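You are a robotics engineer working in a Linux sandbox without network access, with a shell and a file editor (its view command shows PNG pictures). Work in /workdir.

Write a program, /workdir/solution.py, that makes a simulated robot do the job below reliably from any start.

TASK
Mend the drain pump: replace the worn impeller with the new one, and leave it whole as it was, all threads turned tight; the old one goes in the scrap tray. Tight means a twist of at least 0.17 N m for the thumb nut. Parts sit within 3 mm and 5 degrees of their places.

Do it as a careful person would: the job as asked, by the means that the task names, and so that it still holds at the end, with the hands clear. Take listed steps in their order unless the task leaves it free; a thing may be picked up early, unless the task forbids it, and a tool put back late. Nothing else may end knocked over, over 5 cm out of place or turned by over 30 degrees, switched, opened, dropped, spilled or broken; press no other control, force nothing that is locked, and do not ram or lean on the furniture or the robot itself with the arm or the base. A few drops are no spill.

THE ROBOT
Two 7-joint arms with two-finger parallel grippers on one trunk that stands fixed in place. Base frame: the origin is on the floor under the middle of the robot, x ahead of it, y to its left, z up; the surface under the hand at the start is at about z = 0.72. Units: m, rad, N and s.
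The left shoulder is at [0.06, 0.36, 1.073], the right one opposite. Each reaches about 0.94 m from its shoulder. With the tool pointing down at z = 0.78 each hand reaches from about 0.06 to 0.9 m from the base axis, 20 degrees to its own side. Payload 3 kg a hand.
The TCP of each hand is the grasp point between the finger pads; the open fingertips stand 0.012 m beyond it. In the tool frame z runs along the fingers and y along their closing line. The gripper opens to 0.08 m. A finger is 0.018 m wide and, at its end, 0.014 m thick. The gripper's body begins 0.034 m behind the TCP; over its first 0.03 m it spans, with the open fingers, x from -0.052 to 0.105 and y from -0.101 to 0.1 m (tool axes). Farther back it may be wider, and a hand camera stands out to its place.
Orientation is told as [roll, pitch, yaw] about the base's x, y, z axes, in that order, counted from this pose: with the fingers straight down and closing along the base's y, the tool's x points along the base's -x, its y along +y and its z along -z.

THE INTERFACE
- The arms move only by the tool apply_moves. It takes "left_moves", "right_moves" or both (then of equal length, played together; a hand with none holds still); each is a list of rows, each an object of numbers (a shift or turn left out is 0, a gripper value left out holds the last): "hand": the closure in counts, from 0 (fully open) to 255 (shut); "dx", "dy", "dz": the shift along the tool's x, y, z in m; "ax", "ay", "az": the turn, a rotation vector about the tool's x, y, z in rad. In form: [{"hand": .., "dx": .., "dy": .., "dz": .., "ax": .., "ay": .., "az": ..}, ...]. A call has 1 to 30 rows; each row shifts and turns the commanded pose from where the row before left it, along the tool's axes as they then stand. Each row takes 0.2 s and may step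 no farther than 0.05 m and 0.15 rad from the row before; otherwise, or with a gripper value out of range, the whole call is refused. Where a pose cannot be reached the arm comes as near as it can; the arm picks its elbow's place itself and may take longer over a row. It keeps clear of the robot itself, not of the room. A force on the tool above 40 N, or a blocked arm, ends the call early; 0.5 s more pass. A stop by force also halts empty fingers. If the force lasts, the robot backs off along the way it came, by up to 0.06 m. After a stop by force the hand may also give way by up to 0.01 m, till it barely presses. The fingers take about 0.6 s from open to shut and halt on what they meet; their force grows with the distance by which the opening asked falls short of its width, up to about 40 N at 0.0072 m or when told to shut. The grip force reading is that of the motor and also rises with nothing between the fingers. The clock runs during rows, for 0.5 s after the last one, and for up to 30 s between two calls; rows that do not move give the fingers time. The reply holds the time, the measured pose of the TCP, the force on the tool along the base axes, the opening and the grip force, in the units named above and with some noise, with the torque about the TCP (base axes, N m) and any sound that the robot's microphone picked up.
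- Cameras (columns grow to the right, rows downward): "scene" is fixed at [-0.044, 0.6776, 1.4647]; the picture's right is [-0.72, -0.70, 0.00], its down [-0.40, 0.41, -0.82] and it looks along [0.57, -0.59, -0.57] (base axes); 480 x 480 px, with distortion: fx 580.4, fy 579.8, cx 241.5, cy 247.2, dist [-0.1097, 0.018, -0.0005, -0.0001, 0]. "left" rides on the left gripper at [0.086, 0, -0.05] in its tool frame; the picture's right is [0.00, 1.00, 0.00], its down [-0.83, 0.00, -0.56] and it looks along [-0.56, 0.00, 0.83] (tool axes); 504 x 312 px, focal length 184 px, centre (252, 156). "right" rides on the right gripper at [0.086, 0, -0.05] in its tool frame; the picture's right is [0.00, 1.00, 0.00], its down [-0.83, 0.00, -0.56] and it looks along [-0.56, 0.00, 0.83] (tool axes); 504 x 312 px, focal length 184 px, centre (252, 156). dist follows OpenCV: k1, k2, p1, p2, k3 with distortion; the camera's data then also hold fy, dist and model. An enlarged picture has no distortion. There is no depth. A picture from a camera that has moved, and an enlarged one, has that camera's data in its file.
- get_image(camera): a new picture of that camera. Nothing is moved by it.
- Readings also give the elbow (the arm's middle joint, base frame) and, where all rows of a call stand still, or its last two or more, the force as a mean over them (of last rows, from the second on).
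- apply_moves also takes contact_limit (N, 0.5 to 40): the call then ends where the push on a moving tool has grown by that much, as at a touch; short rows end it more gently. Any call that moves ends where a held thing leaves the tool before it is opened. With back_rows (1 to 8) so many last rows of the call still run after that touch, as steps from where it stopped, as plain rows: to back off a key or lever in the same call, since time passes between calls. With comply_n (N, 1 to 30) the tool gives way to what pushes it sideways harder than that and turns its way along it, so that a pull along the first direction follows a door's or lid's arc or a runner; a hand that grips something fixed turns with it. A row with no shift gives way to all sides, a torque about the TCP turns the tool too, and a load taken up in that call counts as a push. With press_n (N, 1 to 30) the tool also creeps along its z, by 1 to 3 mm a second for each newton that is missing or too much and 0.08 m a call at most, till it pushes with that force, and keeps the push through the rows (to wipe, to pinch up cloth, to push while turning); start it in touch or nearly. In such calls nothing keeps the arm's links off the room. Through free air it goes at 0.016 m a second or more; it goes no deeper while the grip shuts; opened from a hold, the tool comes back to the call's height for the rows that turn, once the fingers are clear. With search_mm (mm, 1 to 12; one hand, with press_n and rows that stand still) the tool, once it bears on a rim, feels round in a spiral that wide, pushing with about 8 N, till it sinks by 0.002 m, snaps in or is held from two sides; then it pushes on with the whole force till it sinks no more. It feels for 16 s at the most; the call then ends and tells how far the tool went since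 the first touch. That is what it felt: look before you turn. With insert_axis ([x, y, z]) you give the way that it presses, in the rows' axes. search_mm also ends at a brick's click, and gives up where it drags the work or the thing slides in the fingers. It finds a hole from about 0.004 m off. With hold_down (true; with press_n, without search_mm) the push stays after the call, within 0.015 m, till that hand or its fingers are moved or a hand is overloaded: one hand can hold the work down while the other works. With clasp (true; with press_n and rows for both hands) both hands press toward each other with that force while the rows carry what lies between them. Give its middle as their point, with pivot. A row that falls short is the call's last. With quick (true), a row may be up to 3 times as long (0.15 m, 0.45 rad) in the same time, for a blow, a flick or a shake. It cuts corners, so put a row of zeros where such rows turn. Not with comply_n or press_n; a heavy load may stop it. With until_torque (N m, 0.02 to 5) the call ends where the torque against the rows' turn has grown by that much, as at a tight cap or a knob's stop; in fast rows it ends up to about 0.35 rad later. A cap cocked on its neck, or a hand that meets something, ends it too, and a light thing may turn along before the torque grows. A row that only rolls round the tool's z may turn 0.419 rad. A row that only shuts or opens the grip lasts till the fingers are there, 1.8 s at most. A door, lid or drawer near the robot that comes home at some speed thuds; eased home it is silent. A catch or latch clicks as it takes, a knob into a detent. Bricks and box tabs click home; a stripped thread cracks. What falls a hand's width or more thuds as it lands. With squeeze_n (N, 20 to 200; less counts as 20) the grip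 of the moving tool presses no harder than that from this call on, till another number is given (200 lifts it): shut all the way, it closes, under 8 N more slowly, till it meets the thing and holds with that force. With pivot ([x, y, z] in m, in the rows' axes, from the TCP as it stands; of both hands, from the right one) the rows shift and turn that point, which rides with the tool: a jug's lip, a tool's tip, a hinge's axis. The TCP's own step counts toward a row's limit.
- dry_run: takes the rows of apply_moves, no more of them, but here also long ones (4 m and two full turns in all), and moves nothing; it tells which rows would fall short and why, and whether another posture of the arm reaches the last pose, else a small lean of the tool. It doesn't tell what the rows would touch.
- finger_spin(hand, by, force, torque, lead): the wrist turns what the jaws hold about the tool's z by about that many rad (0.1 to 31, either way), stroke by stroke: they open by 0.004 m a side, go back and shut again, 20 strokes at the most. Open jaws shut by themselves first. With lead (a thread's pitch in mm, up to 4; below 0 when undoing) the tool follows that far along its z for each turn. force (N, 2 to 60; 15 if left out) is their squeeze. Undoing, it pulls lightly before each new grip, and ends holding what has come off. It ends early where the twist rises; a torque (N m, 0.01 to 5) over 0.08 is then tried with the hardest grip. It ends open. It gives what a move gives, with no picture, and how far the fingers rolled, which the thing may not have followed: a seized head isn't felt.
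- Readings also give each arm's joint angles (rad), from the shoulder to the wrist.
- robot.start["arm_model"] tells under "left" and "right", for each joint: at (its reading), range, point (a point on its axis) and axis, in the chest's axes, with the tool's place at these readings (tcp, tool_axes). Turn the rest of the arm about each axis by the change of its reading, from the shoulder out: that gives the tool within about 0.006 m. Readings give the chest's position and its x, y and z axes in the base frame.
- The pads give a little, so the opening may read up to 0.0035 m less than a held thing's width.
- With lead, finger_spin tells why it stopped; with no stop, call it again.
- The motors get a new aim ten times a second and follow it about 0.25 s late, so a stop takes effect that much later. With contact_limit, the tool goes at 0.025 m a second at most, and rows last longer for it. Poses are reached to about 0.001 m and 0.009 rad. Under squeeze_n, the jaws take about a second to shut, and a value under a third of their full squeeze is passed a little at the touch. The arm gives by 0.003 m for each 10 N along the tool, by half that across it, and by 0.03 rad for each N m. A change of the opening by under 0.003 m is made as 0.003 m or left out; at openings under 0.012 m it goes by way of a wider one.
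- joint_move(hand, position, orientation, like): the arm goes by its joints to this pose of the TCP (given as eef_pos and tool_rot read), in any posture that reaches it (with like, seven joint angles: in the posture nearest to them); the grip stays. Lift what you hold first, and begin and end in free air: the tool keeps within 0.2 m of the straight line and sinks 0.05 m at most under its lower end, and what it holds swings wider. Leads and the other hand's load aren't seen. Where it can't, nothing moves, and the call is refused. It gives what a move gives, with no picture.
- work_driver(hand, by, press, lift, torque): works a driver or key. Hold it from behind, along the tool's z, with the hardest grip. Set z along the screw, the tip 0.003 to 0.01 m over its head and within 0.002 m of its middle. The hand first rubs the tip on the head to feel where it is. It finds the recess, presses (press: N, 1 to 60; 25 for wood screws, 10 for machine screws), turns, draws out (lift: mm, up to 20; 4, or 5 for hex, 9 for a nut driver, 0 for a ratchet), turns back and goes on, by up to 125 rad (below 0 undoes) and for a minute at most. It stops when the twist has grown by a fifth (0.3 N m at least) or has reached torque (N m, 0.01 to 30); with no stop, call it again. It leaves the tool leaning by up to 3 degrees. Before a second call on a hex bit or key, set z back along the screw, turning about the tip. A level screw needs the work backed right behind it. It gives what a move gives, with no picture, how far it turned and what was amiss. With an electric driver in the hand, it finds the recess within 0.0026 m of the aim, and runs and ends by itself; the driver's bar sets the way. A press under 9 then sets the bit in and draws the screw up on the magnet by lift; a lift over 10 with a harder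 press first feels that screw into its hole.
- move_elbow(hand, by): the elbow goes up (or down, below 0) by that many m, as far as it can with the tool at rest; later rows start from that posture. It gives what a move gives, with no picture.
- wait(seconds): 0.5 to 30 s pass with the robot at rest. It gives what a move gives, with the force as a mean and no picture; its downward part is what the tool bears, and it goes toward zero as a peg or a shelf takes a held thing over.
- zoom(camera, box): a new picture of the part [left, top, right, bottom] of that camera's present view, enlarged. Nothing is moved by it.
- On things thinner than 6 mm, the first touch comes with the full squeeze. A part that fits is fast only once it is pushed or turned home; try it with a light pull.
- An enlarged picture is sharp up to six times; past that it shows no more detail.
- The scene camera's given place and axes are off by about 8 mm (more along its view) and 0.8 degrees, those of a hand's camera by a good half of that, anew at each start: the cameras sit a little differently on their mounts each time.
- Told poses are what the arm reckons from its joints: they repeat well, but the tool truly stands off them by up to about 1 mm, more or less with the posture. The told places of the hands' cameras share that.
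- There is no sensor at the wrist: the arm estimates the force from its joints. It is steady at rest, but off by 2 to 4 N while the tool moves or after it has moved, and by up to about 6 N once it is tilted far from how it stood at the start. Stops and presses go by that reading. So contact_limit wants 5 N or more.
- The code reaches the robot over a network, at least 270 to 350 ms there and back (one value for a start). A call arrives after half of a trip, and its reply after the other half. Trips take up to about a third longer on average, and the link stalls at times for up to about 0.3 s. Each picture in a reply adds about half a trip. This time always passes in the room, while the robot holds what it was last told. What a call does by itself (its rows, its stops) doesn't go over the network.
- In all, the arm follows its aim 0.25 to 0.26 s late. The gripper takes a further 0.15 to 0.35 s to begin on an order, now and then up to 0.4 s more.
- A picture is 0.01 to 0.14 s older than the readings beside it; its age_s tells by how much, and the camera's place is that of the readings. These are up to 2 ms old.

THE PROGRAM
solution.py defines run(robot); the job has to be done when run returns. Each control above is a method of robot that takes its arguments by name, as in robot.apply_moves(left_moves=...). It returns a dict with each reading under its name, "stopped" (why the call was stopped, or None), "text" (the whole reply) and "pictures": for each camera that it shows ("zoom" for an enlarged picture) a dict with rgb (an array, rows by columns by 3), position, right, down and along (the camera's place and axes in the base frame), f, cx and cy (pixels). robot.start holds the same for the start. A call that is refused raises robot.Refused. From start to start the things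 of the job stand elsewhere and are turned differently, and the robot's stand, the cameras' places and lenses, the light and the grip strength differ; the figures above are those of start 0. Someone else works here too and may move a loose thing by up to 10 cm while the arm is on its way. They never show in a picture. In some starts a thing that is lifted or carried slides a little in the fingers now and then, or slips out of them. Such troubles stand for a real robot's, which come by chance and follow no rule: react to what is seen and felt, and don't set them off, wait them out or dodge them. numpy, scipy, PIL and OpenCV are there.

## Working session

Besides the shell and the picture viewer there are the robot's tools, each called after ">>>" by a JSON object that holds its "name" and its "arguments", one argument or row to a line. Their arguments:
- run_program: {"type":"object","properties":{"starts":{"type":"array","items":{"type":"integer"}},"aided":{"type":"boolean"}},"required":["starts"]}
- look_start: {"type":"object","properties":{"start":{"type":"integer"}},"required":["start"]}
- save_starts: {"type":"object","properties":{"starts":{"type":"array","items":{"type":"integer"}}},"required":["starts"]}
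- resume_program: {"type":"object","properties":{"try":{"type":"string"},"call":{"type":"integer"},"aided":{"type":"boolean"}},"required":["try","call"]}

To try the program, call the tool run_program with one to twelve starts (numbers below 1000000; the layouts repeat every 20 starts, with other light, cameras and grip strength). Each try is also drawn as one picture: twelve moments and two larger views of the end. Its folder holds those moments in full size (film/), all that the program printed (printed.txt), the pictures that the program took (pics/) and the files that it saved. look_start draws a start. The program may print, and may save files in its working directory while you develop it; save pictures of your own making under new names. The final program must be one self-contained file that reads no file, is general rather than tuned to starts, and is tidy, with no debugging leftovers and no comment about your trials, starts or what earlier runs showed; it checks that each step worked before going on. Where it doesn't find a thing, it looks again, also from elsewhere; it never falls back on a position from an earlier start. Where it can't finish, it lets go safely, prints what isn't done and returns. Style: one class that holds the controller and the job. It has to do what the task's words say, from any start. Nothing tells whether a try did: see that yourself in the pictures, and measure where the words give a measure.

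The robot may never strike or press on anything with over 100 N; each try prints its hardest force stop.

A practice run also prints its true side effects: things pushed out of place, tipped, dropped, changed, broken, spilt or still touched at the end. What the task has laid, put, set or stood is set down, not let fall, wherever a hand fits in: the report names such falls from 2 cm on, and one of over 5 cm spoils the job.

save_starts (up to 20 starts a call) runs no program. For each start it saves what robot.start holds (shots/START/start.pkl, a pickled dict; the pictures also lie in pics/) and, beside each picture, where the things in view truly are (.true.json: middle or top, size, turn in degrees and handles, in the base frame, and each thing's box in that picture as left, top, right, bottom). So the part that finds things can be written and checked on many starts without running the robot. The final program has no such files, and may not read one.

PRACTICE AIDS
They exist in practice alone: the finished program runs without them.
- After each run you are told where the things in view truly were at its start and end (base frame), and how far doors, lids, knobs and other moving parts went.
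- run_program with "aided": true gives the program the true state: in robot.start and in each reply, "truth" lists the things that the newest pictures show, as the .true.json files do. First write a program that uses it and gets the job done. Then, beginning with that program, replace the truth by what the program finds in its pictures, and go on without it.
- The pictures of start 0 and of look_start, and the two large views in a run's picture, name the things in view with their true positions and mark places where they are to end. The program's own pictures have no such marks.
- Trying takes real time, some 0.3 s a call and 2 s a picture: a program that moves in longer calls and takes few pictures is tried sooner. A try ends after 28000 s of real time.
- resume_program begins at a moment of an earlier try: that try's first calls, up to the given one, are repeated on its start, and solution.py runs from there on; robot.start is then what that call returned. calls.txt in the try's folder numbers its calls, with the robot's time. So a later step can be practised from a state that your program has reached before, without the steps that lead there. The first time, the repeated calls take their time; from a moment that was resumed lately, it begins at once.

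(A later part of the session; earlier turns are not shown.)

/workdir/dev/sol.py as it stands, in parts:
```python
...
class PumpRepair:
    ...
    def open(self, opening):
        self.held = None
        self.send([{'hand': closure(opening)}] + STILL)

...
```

```bash
cd /workdir; sed -n 310,665p dev/sol.py
```

```text
            z = start[2] + share * ray[..., 2]
            finger = (z < 0.0135) & (gap > -0.0008) & (gap < 0.02 - 1.3 * np.minimum(z, 0))
            seen &= ~((share < 1) & (finger | (z < -0.03)))
        return pixels, seen

    def colours(self, view, points):
        """How green, yellow, red or plain the points look, each from 0 to 1; all are 0 where they are not seen."""
        r, g, b = np.moveaxis(np.log(cv2.GaussianBlur(view['rgb'], (0, 0), 0.8) + 12), 2, 0)
        greenness = np.minimum(g - (r + b) / 2, g - r)
        level = self.greenness.setdefault(view['hand'], max(np.percentile(greenness, 80), 0.08))
        tints = np.clip(np.dstack([(greenness / level - 0.3) / 0.3,
                                   (np.minimum(r, g) - b - 0.15) / 0.2 * (r > g - 0.06) * (r < g + 0.5),
                                   (r - g - 0.4) / 0.25]), 0, 1).astype(np.float32)
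        pixels, seen = self.project(view, points)
        green, yellow, red = np.moveaxis(sample(tints, pixels) * seen[..., None], -1, 0)
        return dict(green=green, yellow=yellow, red=red, plain=np.clip(seen - green - yellow - red, 0, 1))

    def from_above(self, view, height):
        return self.colours(view, np.dstack([GRID, np.full(GRID.shape[:2], TABLE + height)]))

    # Fitting shapes to pictures

    def outline(self, shape, view, origin, attitude):
        """Points on the shape's edges that the view can see, with their pixels and the edges' normals there."""
        eye = attitude.T @ (self.camera(view)[0] - origin) * 1000
        spacing = 4 * np.linalg.norm(eye) / view['f']
        points, along = [], []
        for x, y, radius, z in shape['rings']:
            a = np.linspace(0, 2 * np.pi, int(np.clip(2 * np.pi * radius / spacing, 24, 90)), endpoint=False)
            points.append(np.c_[x + radius * np.cos(a), y + radius * np.sin(a), z + 0 * a])
            along.append(np.c_[-np.sin(a), np.cos(a), 0 * a])
        lines = list(shape.get('lines', ()))
        for x, y, radius, bottom, top in shape['drums']:
            away = np.hypot(eye[0] - x, eye[1] - y)
            if away > 2 * radius and top - bottom > 5:
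                for a in np.arctan2(eye[1] - y, eye[0] - x) + np.array([-1, 1]) * np.arccos(radius / away):
                    lines.append([(x + radius * np.cos(a), y + radius * np.sin(a), z) for z in (bottom + 1, top - 1)])
        for start, end in np.array(lines):
            length = np.linalg.norm(end - start)
            points.append(np.linspace(start, end, int(np.clip(0.6 * length / spacing, 2, 20))))
            along.append(np.tile((end - start) / length, (len(points[-1]), 1)))
        points, along = np.vstack(points), np.vstack(along)
        hidden = behind(shape['drums'], points, eye)
        points = origin + points @ attitude.T / 1000
        pixels, seen = self.project(view, points)
        step = self.project(view, points + 1e-4 * along @ attitude.T)[0] - pixels
        normals = step[:, ::-1] * [1, -1] / (np.linalg.norm(step, axis=1, keepdims=True) + 1e-9)
        return points[seen & ~hidden], pixels[seen & ~hidden], normals[seen & ~hidden]

    @staticmethod
    def find_edges(view, pixels, normals, window):
        """How far along each normal the picture's edge lies, and how strong it is."""
        offsets = np.arange(-np.ceil(window) - 1, np.ceil(window) + 1.1, 0.5)
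        track = pixels[:, None] + offsets[:, None] * normals[:, None]
        sideways = normals[:, None, ::-1] * [1, -1]
        profile = np.mean([sample(view['smooth'], track + s * sideways) for s in (-1.2, 0, 1.2)], axis=0)
        slope = np.linalg.norm(profile[:, 2:] - profile[:, :-2], axis=2)
        before, peak, after, offsets = slope[:, :-2], slope[:, 1:-1], slope[:, 2:], offsets[2:-2]
        merit = np.where((peak >= before) & (peak >= after), peak, 0) * np.exp(-(offsets / window) ** 2)
        best = np.arange(len(pixels)), merit.argmax(1)
        between = 0.25 * (after[best] - before[best]) / np.maximum(2 * peak[best] - before[best] - after[best], 1e-6)
        return offsets[best[1]] + np.clip(between, -0.25, 0.25), np.where(merit[best] > 0, peak[best], 0)

    def fit(self, shape, views, origin, attitude, doubt, windows=(2, 1.4, 1, 0.7, 0.6, 0.6), calibrate=False):
        """Move the shape onto the pictures' edges; gives its pose and the share of its outline that was found.

        doubt tells how far off the given pose may be: level, upward, in lean and in yaw.
        With calibrate, the camera's seat on the hand is fitted as well.
        """
        hand = views[0]['hand']
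        mount_doubt = np.repeat([0.006, 0.012], 3) if calibrate else np.full(6, 1e-9)
        prior = 1 / np.r_[np.repeat(doubt, [2, 1, 2, 1]), mount_doubt] ** 2
        total, found = np.r_[np.zeros(6), self.mount[hand] * calibrate], [0.0]
        for window in windows:
            matrix, pull, found = np.diag(prior), -prior * total, []
            for view in views:
                points, pixels, normals = self.outline(shape, view, origin, attitude)
                if len(points) < 12:
                    found.append(0.0)
                    continue
                eye, axes = self.camera(view)
                local = (points - eye) @ axes
                scale = view['f'] / local[:, 2]
                span = max(window * scale.mean() / 1000, 1.5)
                miss, strength = self.find_edges(view, pixels, normals, span)
                found.append(np.mean(np.clip(strength / 0.3, 0, 1) ** 2 * (np.abs(miss) < np.maximum(0.0004 * scale, 0.8))))
                across = np.c_[normals, -(normals * local[:, :2]).sum(1) / local[:, 2]] @ axes.T
                jacobian = np.c_[across, np.cross(points - origin, across),
                                 -across @ axes, -np.cross(points - eye, across) @ axes]
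                weight = np.clip(strength / 0.6, 0, 1) ** 2 / (1 + (miss / (0.45 * span)) ** 2) ** 2
                weight *= 20 / len(points) / 0.0002 ** 2
                matrix += jacobian.T @ (jacobian * weight[:, None])
                pull += jacobian.T @ (weight * miss / scale)
            step = np.linalg.solve(matrix, pull)
            total += step
            origin, attitude = origin + step[:3], turn(step[3:6]) @ attitude
            self.mount[hand] = self.mount[hand] + step[6:]
        return origin, attitude, float(min(found))

    def edge_score(self, view, points, normals):
        """How well the picture's edges run along the points, for each set of points in the leading axes."""
        if 'tensor' not in view:
            eye = self.camera(view)[0]
            millimetre = view['f'] / np.linalg.norm(points.reshape(-1, 3).mean(0) - eye) / 1000
            blur = max(0.3 * millimetre, 0.5)
            gy, gx = np.gradient(cv2.GaussianBlur(view['smooth'], (0, 0), blur), axis=(0, 1))
            tensor = cv2.GaussianBlur(np.dstack([(gx * gx).sum(2), (gx * gy).sum(2), (gy * gy).sum(2)]), (0, 0), blur)
            view['tensor'] = tensor / (tensor[..., :1] + tensor[..., 2:] + (0.5 / max(millimetre, 1.5)) ** 2)
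        pixels, seen = self.project(view, points)
        xx, xy, yy = np.moveaxis(sample(view['tensor'].astype(np.float32), pixels), -1, 0)
        nx, ny = normals.T
        return (seen * ((nx * nx - ny * ny) * (xx - yy) + 4 * nx * ny * xy)).mean(-1)

    def sweep(self, shape, view, origin, attitude, shifts):
        """The origin, shifted by whichever of the shifts suits the picture best."""
        points, _, normals = self.outline(shape, view, origin, attitude)
        if len(points) < 12:
            return origin
        some = slice(None, None, len(points) // 200 + 1)
        return origin + shifts[self.edge_score(view, points[some] + shifts[:, None], normals[some]).argmax()]

    @staticmethod
    def level_shifts(span):
        steps = np.arange(-span, span + 1e-6, 0.001)
        return np.array([(x, y, 0.0) for x in steps for y in steps])

    def sweep_yaw(self, shape, view, origin, yaw):
        yaws, scores = yaw + np.linspace(-0.5, 0.5, 60, endpoint=False) * shape['period'], []
        for candidate in yaws:
            points, _, normals = self.outline(shape, view, origin, turn(candidate * UP))
            scores.append(self.edge_score(view, points, normals) if len(points) else -1)
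        return yaws[np.argmax(scores)]

    # The table and what stands on it

    def find_pump(self, view):
        """Where three yellow nuts stand in the pump's triangle: the match, the axis and the yaw."""
        yellow = cv2.GaussianBlur(self.from_above(view, NUT['seat'] + 0.016)['yellow'], (0, 0), 0.006 / CELL)
        best = (0.0, None, None)
        for yaw in np.radians(np.arange(-60, 60, 5)):
            match = np.min([read_map(yellow, GRID + 0.06 * np.array([np.cos(a), np.sin(a)]))
                            for a in yaw + STUD_ANGLES], axis=0)
            if match.max() > best[0]:
                best = (match.max(), np.r_[GRID.reshape(-1, 2)[match.argmax()], TABLE], yaw)
        return best

    def sightings(self, thing, views):
        """Places where a patch of the thing's colour and size has bare table around it, the likeliest first."""
        maps = [self.from_above(view, thing['waist']) for view in views]
        bare = np.max([m['green'] for m in maps], axis=0)
        patch = np.max([m[thing['colour']] for m in maps], axis=0) * (1 - bare)
        cells = np.stack(np.meshgrid(*[np.arange(-25, 26) * CELL] * 2, indexing='ij'), axis=-1)
        score = np.zeros_like(bare)
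        for yaw in np.arange(18) * np.pi / 18 if 'straight' in thing else [0.0]:
            beyond = np.maximum(np.abs(cells @ turn(yaw * UP)[:2, :2]) - thing.get('straight', 0.0), 0)
            edge = np.linalg.norm(beyond, axis=-1) - thing.get('core', thing['radius'])
            inside, around = edge < -0.002, (edge > 0.002) & (edge < 0.012)
            score = np.maximum(score, cv2.filter2D(patch, -1, inside / inside.sum()) ** 2
                               * cv2.filter2D(bare, -1, around / around.sum()))
        score[apart(GRID, self.pump['left'][0]) < 0.05] = 0
        for other in self.things:
            if other is not thing and other['where'] == 'table':
                score[apart(GRID, other['at']) < 0.015] = 0
        if thing['at'] is not None:
            score *= np.clip(1.2 - 1.5 * apart(GRID, thing['at']), 0.6, 1)
        places = []
        while len(places) < 3 and score.max() > 0.25:
            places.append(np.r_[GRID.reshape(-1, 2)[score.argmax()], TABLE])
            score[apart(GRID, places[-1]) < 0.03 + thing['radius'] / 2] = 0
        return places

    def map_table(self, views):
        """Bare table is free; anything large is taken to rise backward from its near edge, like the leaflet."""
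        self.free = np.max([self.from_above(view, 0.0)['green'] for view in views], axis=0) > 0.5
        large = cv2.morphologyEx((~self.free).astype(np.uint8), cv2.MORPH_OPEN, np.ones((37, 37), np.uint8)) > 0
        edge = np.maximum.accumulate(np.where(large, -np.inf, GRID[..., 0]), axis=0)
        slope = np.where(np.isfinite(edge), 0.015 + 1.4 * (GRID[..., 0] - edge), 0.0)
        self.ground = np.where(large, np.minimum(slope, 0.27), 0).astype(np.float32)

    def heights(self, without=None):
        heights = self.ground.copy()
        axis, yaw = self.pump['left']
        body = [(0, 0, 45, 0, 66)] + [(s * x, s * y, r, 0, top) for x, y in STUDS
                                      for s, r, top in ((0.8, 10, 66), (1, 12, 66), (1, 4, 86))]
        solids = [(axis, yaw, body + [(0, 0, 70, 0, 10), (28, -48, 16, 0, 58)])]
        solids += [(t['at'], t['yaw'], t['drums'] + [(0, 0, 1000 * t['radius'], 0, 5)]) for t in self.things
                   if t is not without and t['where'] in ('pump', 'table')]
        for origin, yaw, drums in solids:
            for x, y, radius, _, top in drums:
                covered = apart(GRID, origin + turn(yaw * UP) @ [x, y, 0] / 1000) < radius / 1000 + 0.001
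                heights[covered] = np.maximum(heights[covered], origin[2] - TABLE + top / 1000)
        return heights

    @staticmethod
    def clearance(heights, places, yaws, z, opening):
        """The gripper's sideways distance from anything that reaches up to it, for each place and yaw."""
        fingers = [(rise, radius, [(0.0, s * (opening / 2 + out)) for s in (-1, 1)])
                   for rise, radius, out in ((-0.012, 0.011, 0.007), (0.008, 0.014, 0.022))]
        cos, sin, gaps = np.cos(yaws), np.sin(yaws), []
        for rise, radius, centres in BODY + fingers:
            room = distance_to(heights > max(z + rise - TABLE - 0.001, 0.001))
            gaps += [read_map(room, places[..., :2] + np.stack([-x * cos - y * sin, -x * sin + y * cos], -1)) - radius
                     for x, y in centres]
        return np.min(gaps, axis=0)

    def grip_yaw(self, part, place, liked, choices=None):
        """The yaw nearest to the liked one among those that leave the gripper the most room at the part."""
        easy = self.easy_yaw(place)
        yaws = nearest(liked + np.arange(36) * np.pi / 18 if choices is None else choices, easy)
        yaws = yaws[np.abs(yaws - easy) < WRIST_RANGE - 0.2]
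        room = self.clearance(self.heights(part), np.tile(place, (len(yaws), 1)), yaws, place[2] + part['grip'],
                              part['opening'])
        return yaws[np.argmax(np.minimum(room, 0.02) - 0.002 * np.abs(yaws - liked))]

    def parking_place(self, part, hands):
        """A bare spot near the pump that these hands reach, and the yaw at which to set the part down there."""
        heights, axis = self.heights(part), self.pump['left'][0]
        places = GRID[::3, ::3].reshape(-1, 2)
        room = read_map(distance_to(~self.free | (heights > 0.001)), places) - max(part['radius'], 0.025)
        cost = apart(places, axis) + 2 * np.maximum(places[:, 0] - axis[0] - 0.04, 0) + 12 * np.maximum(0.035 - room, 0)
        for thing, gap in ((self.new, 0.11), (self.tray, 0.12)):
            if thing is not part and thing['where'] == 'table':
                cost += 4 * np.maximum(gap + part['radius'] - apart(places, thing['at']), 0)
        usable = (room > 0.01) & np.all([self.spare_reach(hand, places) > 0.1 for hand in hands], axis=0)
        if not usable.any():
            raise RuntimeError(f"there is no room to set the {part['name']} down")
        places, cost, options = places[usable], cost[usable], []
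        for yaw in np.radians([0, -45, 45, -90, 90]):
            room = self.clearance(heights, places, np.full(len(places), yaw), TABLE + part['grip'], part['opening'])
            total = cost + 12 * np.maximum(0.025 - room, 0) + 0.04 * abs(yaw)
            total[np.abs(yaw - self.easy_yaw(places)) > WRIST_RANGE - 0.5] = np.inf
            options.append((total.min(), yaw, np.r_[places[total.argmin()], TABLE]))
        _, yaw, place = min(options, key=lambda option: option[0])
        return place, yaw

    def calibrate(self):
        """Circle over the pump to find its axis together with the camera's seat; gives the wide views taken."""
        axis, yaw = self.pump.get(self.hand, self.pump['left'])
        easy, wide = self.easy_yaw(axis), []
        outward = np.r_[axis[:2] - SHOULDER[self.hand], 0] / apart(axis, SHOULDER[self.hand])
        sideways = np.cross(UP, outward)
        views, shape = [], dict(PUMP, bottom=0.075, top=0.7)
        for z, swing, aside in ((0.97, 0, 0.04), (0.97, 2.1, 0), (0.89, 1.05, 0), (0.89, -1.05, 0), (0.97, -2.1, -0.03)):
            self.move(np.r_[axis[:2], z] + aside * sideways, easy + swing * SIDE[self.hand], opening=0.08)
            views.append(self.close_up(shape, axis, 0.014))
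            if z > 0.9:
                wide.append(self.wide_view())
        attitude = turn(yaw * UP)
        seen = [self.sweep(PUMP, view, axis, attitude, self.level_shifts(0.026))[:2] for view in views]
        layout = np.vstack([np.c_[np.eye(2), -view['tool'][:2, :2]] for view in views])
        guess = np.linalg.lstsq(layout, np.concatenate(seen), rcond=None)[0]
        self.mount[self.hand][:3] += CAMERA_AXES.T @ [*guess[2:], 0]
        axis, attitude, found = self.fit(PUMP, views, np.r_[guess[:2], TABLE], attitude, (0.01, 0.0002, 1e-4, 0.05),
                                         (5, 5, 4, 4, 3, 3, 2, 2, 1.5, 1.2, 1, 0.8, 0.6, 0.6, 0.6), calibrate=True)
        self.pump[self.hand] = (axis, heading(attitude))
        return wide if found > 0.5 else None

    def survey(self):
        views, best = [], (0.0, None, None)
        for x, left_y, right_y in ((0.48, 0.28, -0.2), (0.6, 0.16, -0.3), (0.42, 0.45, 0.0)):
            for self.hand, y in (('right', right_y), ('left', left_y))[::1 if right_y < 0 else -1]:
                self.move([x, y, 1.08], 0.0, pitch=0.42, opening=0.08)
            for self.hand in ('right', 'left'):
                views.append(self.wide_view())
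                best = max(best, self.find_pump(views[-1]), key=lambda result: result[0])
            if best[0] > 0.35:
                break
        else:
            raise RuntimeError('the pump is not to be seen')
        self.pump['left'] = best[1:]
        self.hand = 'right'
        for hand in ('left', 'right'):
            self.use(hand)
            self.move([*self.pump['left'][0][:2], 1.04], self.easy_yaw(self.pump['left'][0]))
            wide = self.calibrate() or self.calibrate()
            if not wide:
                raise RuntimeError('the pump cannot be measured')
            views += wide
        self.map_table(views)
        for part in self.nuts + self.stack + [self.worn]:
            part['hand'] = self.nut_hand(part) if 'stud' in part else 'left'
            part.update(where='pump', at=self.seat_of(part), yaw=self.pump[part['hand']][1])
        for thing in (self.tray, self.new):
            places = self.sightings(thing, views) or next(self.search(thing), None)
            if places is None:
                raise RuntimeError(f"the {thing['name']} is not to be seen")
            thing.update(where='table', at=np.reshape(places, (-1, 3))[0])

    def search(self, thing):
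        """Look for the thing from one place after another, and yield each place where it may be."""
        centre = self.pump['left'][0] if thing['at'] is None else thing['at']
        for shift, yaw in (((0.05, 0), 0), ((0, 0.12), -1), ((0, -0.12), 1), ((0.15, 0), 0), ((0, 0.25), 0), ((0, -0.25), 0)):
            place = centre[:2] + shift
            if not self.held and self.spare_reach(self.hand, place) < 0:
                self.use(max(SHOULDER, key=lambda hand: self.spare_reach(hand, place)))
            offset = place - SHOULDER[self.hand]
            place = SHOULDER[self.hand] + offset * np.clip(1, *np.array([0.36, 0.72]) / np.linalg.norm(offset))
            views = []
            for swing in (0.7, -0.7):
                self.travel(place, np.clip(yaw + swing, *self.easy_yaw(place) + np.array([-2.4, 2.4])), 1.0)
                views.append(self.wide_view())
            yield from self.sightings(thing, views)

    # Handling the parts

    def seat_of(self, part):
        axis, yaw = self.pump[part['hand']]
        out = [*STUDS[part['stud']], 0] if 'stud' in part else np.zeros(3)
        return axis + turn(yaw * UP) @ out / 1000 + part['seat'] * UP

    def nut_yaw(self, nut, hand):
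        """The yaw at which the camera points away from the cover's spout."""
        axis, yaw = self.pump[hand]
        return nearest(yaw + STUD_ANGLES[nut['stud']] + np.pi, self.easy_yaw(axis, hand))

    def nut_hand(self, nut):
        def comfort(hand):
            place = self.seat_of(dict(nut, hand=hand))
            wrist = WRIST_RANGE - 0.62 - abs(self.nut_yaw(nut, hand) - self.easy_yaw(place, hand))
            return min(wrist / 4, self.spare_reach(hand, place), 0.02) + 0.001 * SIDE[hand]
        return max(SHOULDER, key=comfort)

    def measure(self, part, yaw):
        """Look at the part from high and from low; ends just over it and gives the yaw to grip at, or None."""
        at, views = part['at'].copy(), []
        fixed = part['where'] == 'pump'
        self.travel(at, yaw, max(at[2] + part['grip'] + 0.14, CARRY), part['opening'])
        span = 0.003 if fixed else 0.014
        views.append(self.close_up(part, at, span + 0.003))
        round_shape = dict(part, lines=(), rings=[ring for ring in part['rings'] if ring[:2] == (0, 0)])
        if not fixed:
            at = self.sweep(round_shape, views[0], at, np.eye(3), self.level_shifts(span))
        doubt = (0.0007 if fixed else 0.003, 0.0005, 1e-4, 0.03 if 'period' in part else 1e-4)
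        if 'period' in part:
            at = self.fit(round_shape, views, at, np.eye(3), doubt)[0]
            part['yaw'] = self.sweep_yaw(part, views[0], at, part['yaw'])
        at, attitude, found = self.fit(part, views, at, turn(part['yaw'] * UP), doubt)
        if found < 0.4 and not fixed:
            return None
        flats = heading(attitude) + np.pi / 12 + np.arange(12) * np.pi / 6 if part is self.worn or part is self.new else None
        if not fixed:
            yaw = self.grip_yaw(part, at, yaw, flats)
        elif flats is not None:
            yaw = nearest(flats[0], yaw, np.pi / 6)
        if abs(yaw - self.angles()[2]) > 0.05:
            self.move([*at[:2], self.tcp()[2]], yaw)
        self.move(at + max(part['height'] + 0.025, part['grip'] + 0.02) * UP, yaw, exact=True)
        views.append(self.close_up(part, at, 0.004))
        at, attitude, found = self.fit(part, views, np.r_[at[:2], part['at'][2]], attitude, doubt)
        if found < (0.2 if fixed else 0.4):
            return None
        part.update(at=at, yaw=heading(attitude))
        return yaw

    def grasp(self, part, yaw, z):
        """Come down on the measured part, shut the fingers and note how it sits in them."""
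```

```bash
cd /workdir; sed -i 's/return wide if found > 0.5 else None/return wide if found > 0.42 else None/' dev/sol.py; cat dev/sol.py dev/tail.py > solution.py; python -c "import ast;ast.parse(open('solution.py').read())"
```

```text
(no output)
```

>>> {"name": "run_program", "arguments": {
  "starts": [0,7,12,13],
  "aided": true
}}

```text
start 0: the program ran to its end; ended at 764 s after 290 calls; force stops 0; side effects: none; picture: runs/024_start0/film.png
truly, at the start (base frame, m): new impeller middle [0.424, -0.059, 0.735], turned -13.0 degrees; grey pump cover middle [0.405, 0.13, 0.822], turned -90.0 degrees; thumb nut middle [0.45, 0.13, 0.801], turned -90.0 degrees; thumb nut middle [0.36, 0.182, 0.801], turned -90.0 degrees; thumb nut middle [0.36, 0.078, 0.801], turned -90.0 degrees; scrap tray top [0.289, -0.008, 0.724], turned -2.0 degrees; pump leaflet middle [0.597, 0.064, 0.853], turned -88.0 degrees; scrap tray middle [0.289, -0.008, 0.735], turned -2.0 degrees
truly, at the end (base frame, m): new impeller middle [0.424, -0.059, 0.735], turned -13.0 degrees; grey pump cover middle [0.404, 0.13, 0.822], turned -90.0 degrees; thumb nut middle [0.388, 0.298, 0.729], turned 133.0 degrees; thumb nut middle [0.412, 0.37, 0.729], turned 31.0 degrees; thumb nut middle [0.256, 0.202, 0.729], turned -69.0 degrees; scrap tray top [0.289, -0.008, 0.724], turned -2.0 degrees
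Trying again: the cover slipped out of the fingers.
Stopped: the cover is not to be found. Not done: take off cover; take off strainer; take off wear plate; take off shaft cap; scrap the worn impeller; fit the new impeller; refit shaft cap; refit wear plate; refit strainer; refit cover; refit thumb nut 1; refit thumb nut 2; refit thumb nut 3; tighten thumb nut 3; tighten thumb nut 2; tighten thumb nut 1.

start 7: the program ran to its end; ended at 1026 s after 410 calls; force stops 0; side effects: none; picture: runs/024_start7/film.png
truly, at the start (base frame, m): new impeller middle [0.459, 0.132, 0.735], turned -31.0 degrees; yellow strainer middle [0.59, 0.13, 0.809], turned -90.0 degrees; grey pump cover middle [0.605, 0.13, 0.822], turned -90.0 degrees; thumb nut middle [0.65, 0.13, 0.801], turned -90.0 degrees; thumb nut middle [0.56, 0.182, 0.801], turned -90.0 degrees; thumb nut middle [0.56, 0.078, 0.801], turned -90.0 degrees; scrap tray top [0.603, -0.206, 0.724], turned -22.0 degrees; scrap tray middle [0.603, -0.206, 0.735], turned -22.0 degrees; pump leaflet middle [0.803, 0.238, 0.853], turned -83.0 degrees
truly, at the end (base frame, m): new impeller middle [0.59, 0.13, 0.779], turned -26.0 degrees; wear plate middle [0.483, -0.073, 0.731], turned -90.0 degrees; yellow strainer middle [0.615, -0.014, 0.742], turned -90.0 degrees; grey pump cover middle [0.608, 0.309, 0.755], turned -90.0 degrees; red shaft cap middle [0.59, 0.13, 0.802], turned -89.0 degrees; thumb nut middle [0.472, 0.009, 0.729], turned 73.0 degrees; thumb nut middle [0.473, 0.262, 0.729], turned -44.0 degrees; thumb nut middle [0.545, -0.012, 0.729], turned -40.0 degrees; worn impeller middle [0.604, -0.206, 0.739], turned -106.0 degrees; scrap tray top [0.603, -0.206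, 0.724], turned -22.0 degrees
Stopped: the shaft cap does not go home. Not done: refit shaft cap; refit wear plate; refit strainer; refit cover; refit thumb nut 1; refit thumb nut 2; refit thumb nut 3; tighten thumb nut 3; tighten thumb nut 2; tighten thumb nut 1.

start 12: the program ran to its end; ended at 957 s after 391 calls; force stops 0; side effects: none; picture: runs/024_start12/film.png
truly, at the start (base frame, m): new impeller middle [0.58, 0.208, 0.735], turned 166.0 degrees; grey pump cover middle [0.555, 0.08, 0.822], turned -90.0 degrees; thumb nut middle [0.6, 0.08, 0.801], turned -90.0 degrees; thumb nut middle [0.51, 0.132, 0.801], turned -90.0 degrees; thumb nut middle [0.51, 0.028, 0.801], turned -90.0 degrees; scrap tray top [0.667, -0.25, 0.724], turned -108.0 degrees; scrap tray middle [0.667, -0.25, 0.735], turned -108.0 degrees
truly, at the end (base frame, m): new impeller middle [0.54, 0.08, 0.779], turned 150.0 degrees; wear plate middle [0.411, -0.097, 0.731], turned -90.0 degrees; yellow strainer middle [0.411, 0.069, 0.742], turned -90.0 degrees; grey pump cover middle [0.463, 0.334, 0.755], turned -90.0 degrees; red shaft cap middle [0.54, 0.08, 0.802], turned -90.0 degrees; thumb nut middle [0.412, -0.002, 0.729], turned 118.0 degrees; thumb nut middle [0.399, 0.141, 0.729], turned -14.0 degrees; thumb nut middle [0.485, -0.062, 0.729], turned -98.0 degrees; worn impeller middle [0.664, -0.25, 0.739], turned -105.0 degrees; scrap tray top [0.667, -0.25, 0.724], turned -108.0 degrees
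Stopped: the shaft cap does not go home. Not done: refit shaft cap; refit wear plate; refit strainer; refit cover; refit thumb nut 1; refit thumb nut 2; refit thumb nut 3; tighten thumb nut 3; tighten thumb nut 2; tighten thumb nut 1.

start 13: the program ran to its end; ended at 2025 s after 738 calls; force stops 0; side effects: none; picture: runs/024_start13/film.png
truly, at the start (base frame, m): new impeller middle [0.469, 0.196, 0.735], turned 75.0 degrees; yellow strainer middle [0.39, 0.03, 0.809], turned -90.0 degrees; grey pump cover middle [0.405, 0.03, 0.822], turned -90.0 degrees; thumb nut middle [0.45, 0.03, 0.801], turned -90.0 degrees; thumb nut middle [0.36, 0.082, 0.801], turned -90.0 degrees; thumb nut middle [0.36, -0.022, 0.801], turned -90.0 degrees; scrap tray top [0.383, -0.233, 0.724], turned -73.0 degrees; pump leaflet middle [0.678, -0.055, 0.853], turned -90.0 degrees; scrap tray middle [0.383, -0.233, 0.735], turned -73.0 degrees
truly, at the end (base frame, m): new impeller middle [0.39, 0.03, 0.779], turned 93.0 degrees; wear plate middle [0.39, 0.03, 0.789], turned -90.0 degrees; yellow strainer middle [0.39, 0.031, 0.809], turned -90.0 degrees; grey pump cover middle [0.406, 0.03, 0.822], turned -90.0 degrees; red shaft cap middle [0.39, 0.03, 0.802], turned -90.0 degrees; thumb nut middle [0.45, 0.03, 0.801], turned 133.0 degrees; thumb nut middle [0.36, 0.082, 0.801], turned -78.0 degrees; thumb nut middle [0.36, -0.022, 0.801], turned -161.0 degrees; worn impeller middle [0.384, -0.234, 0.739], turned -72.0 degrees; scrap tray top [0.383, -0.233, 0.724], turned -73.0 degrees; scrap tray middle [0.383, -0.233, 0.735], turned -73.0 degrees
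The pump is mended.
```

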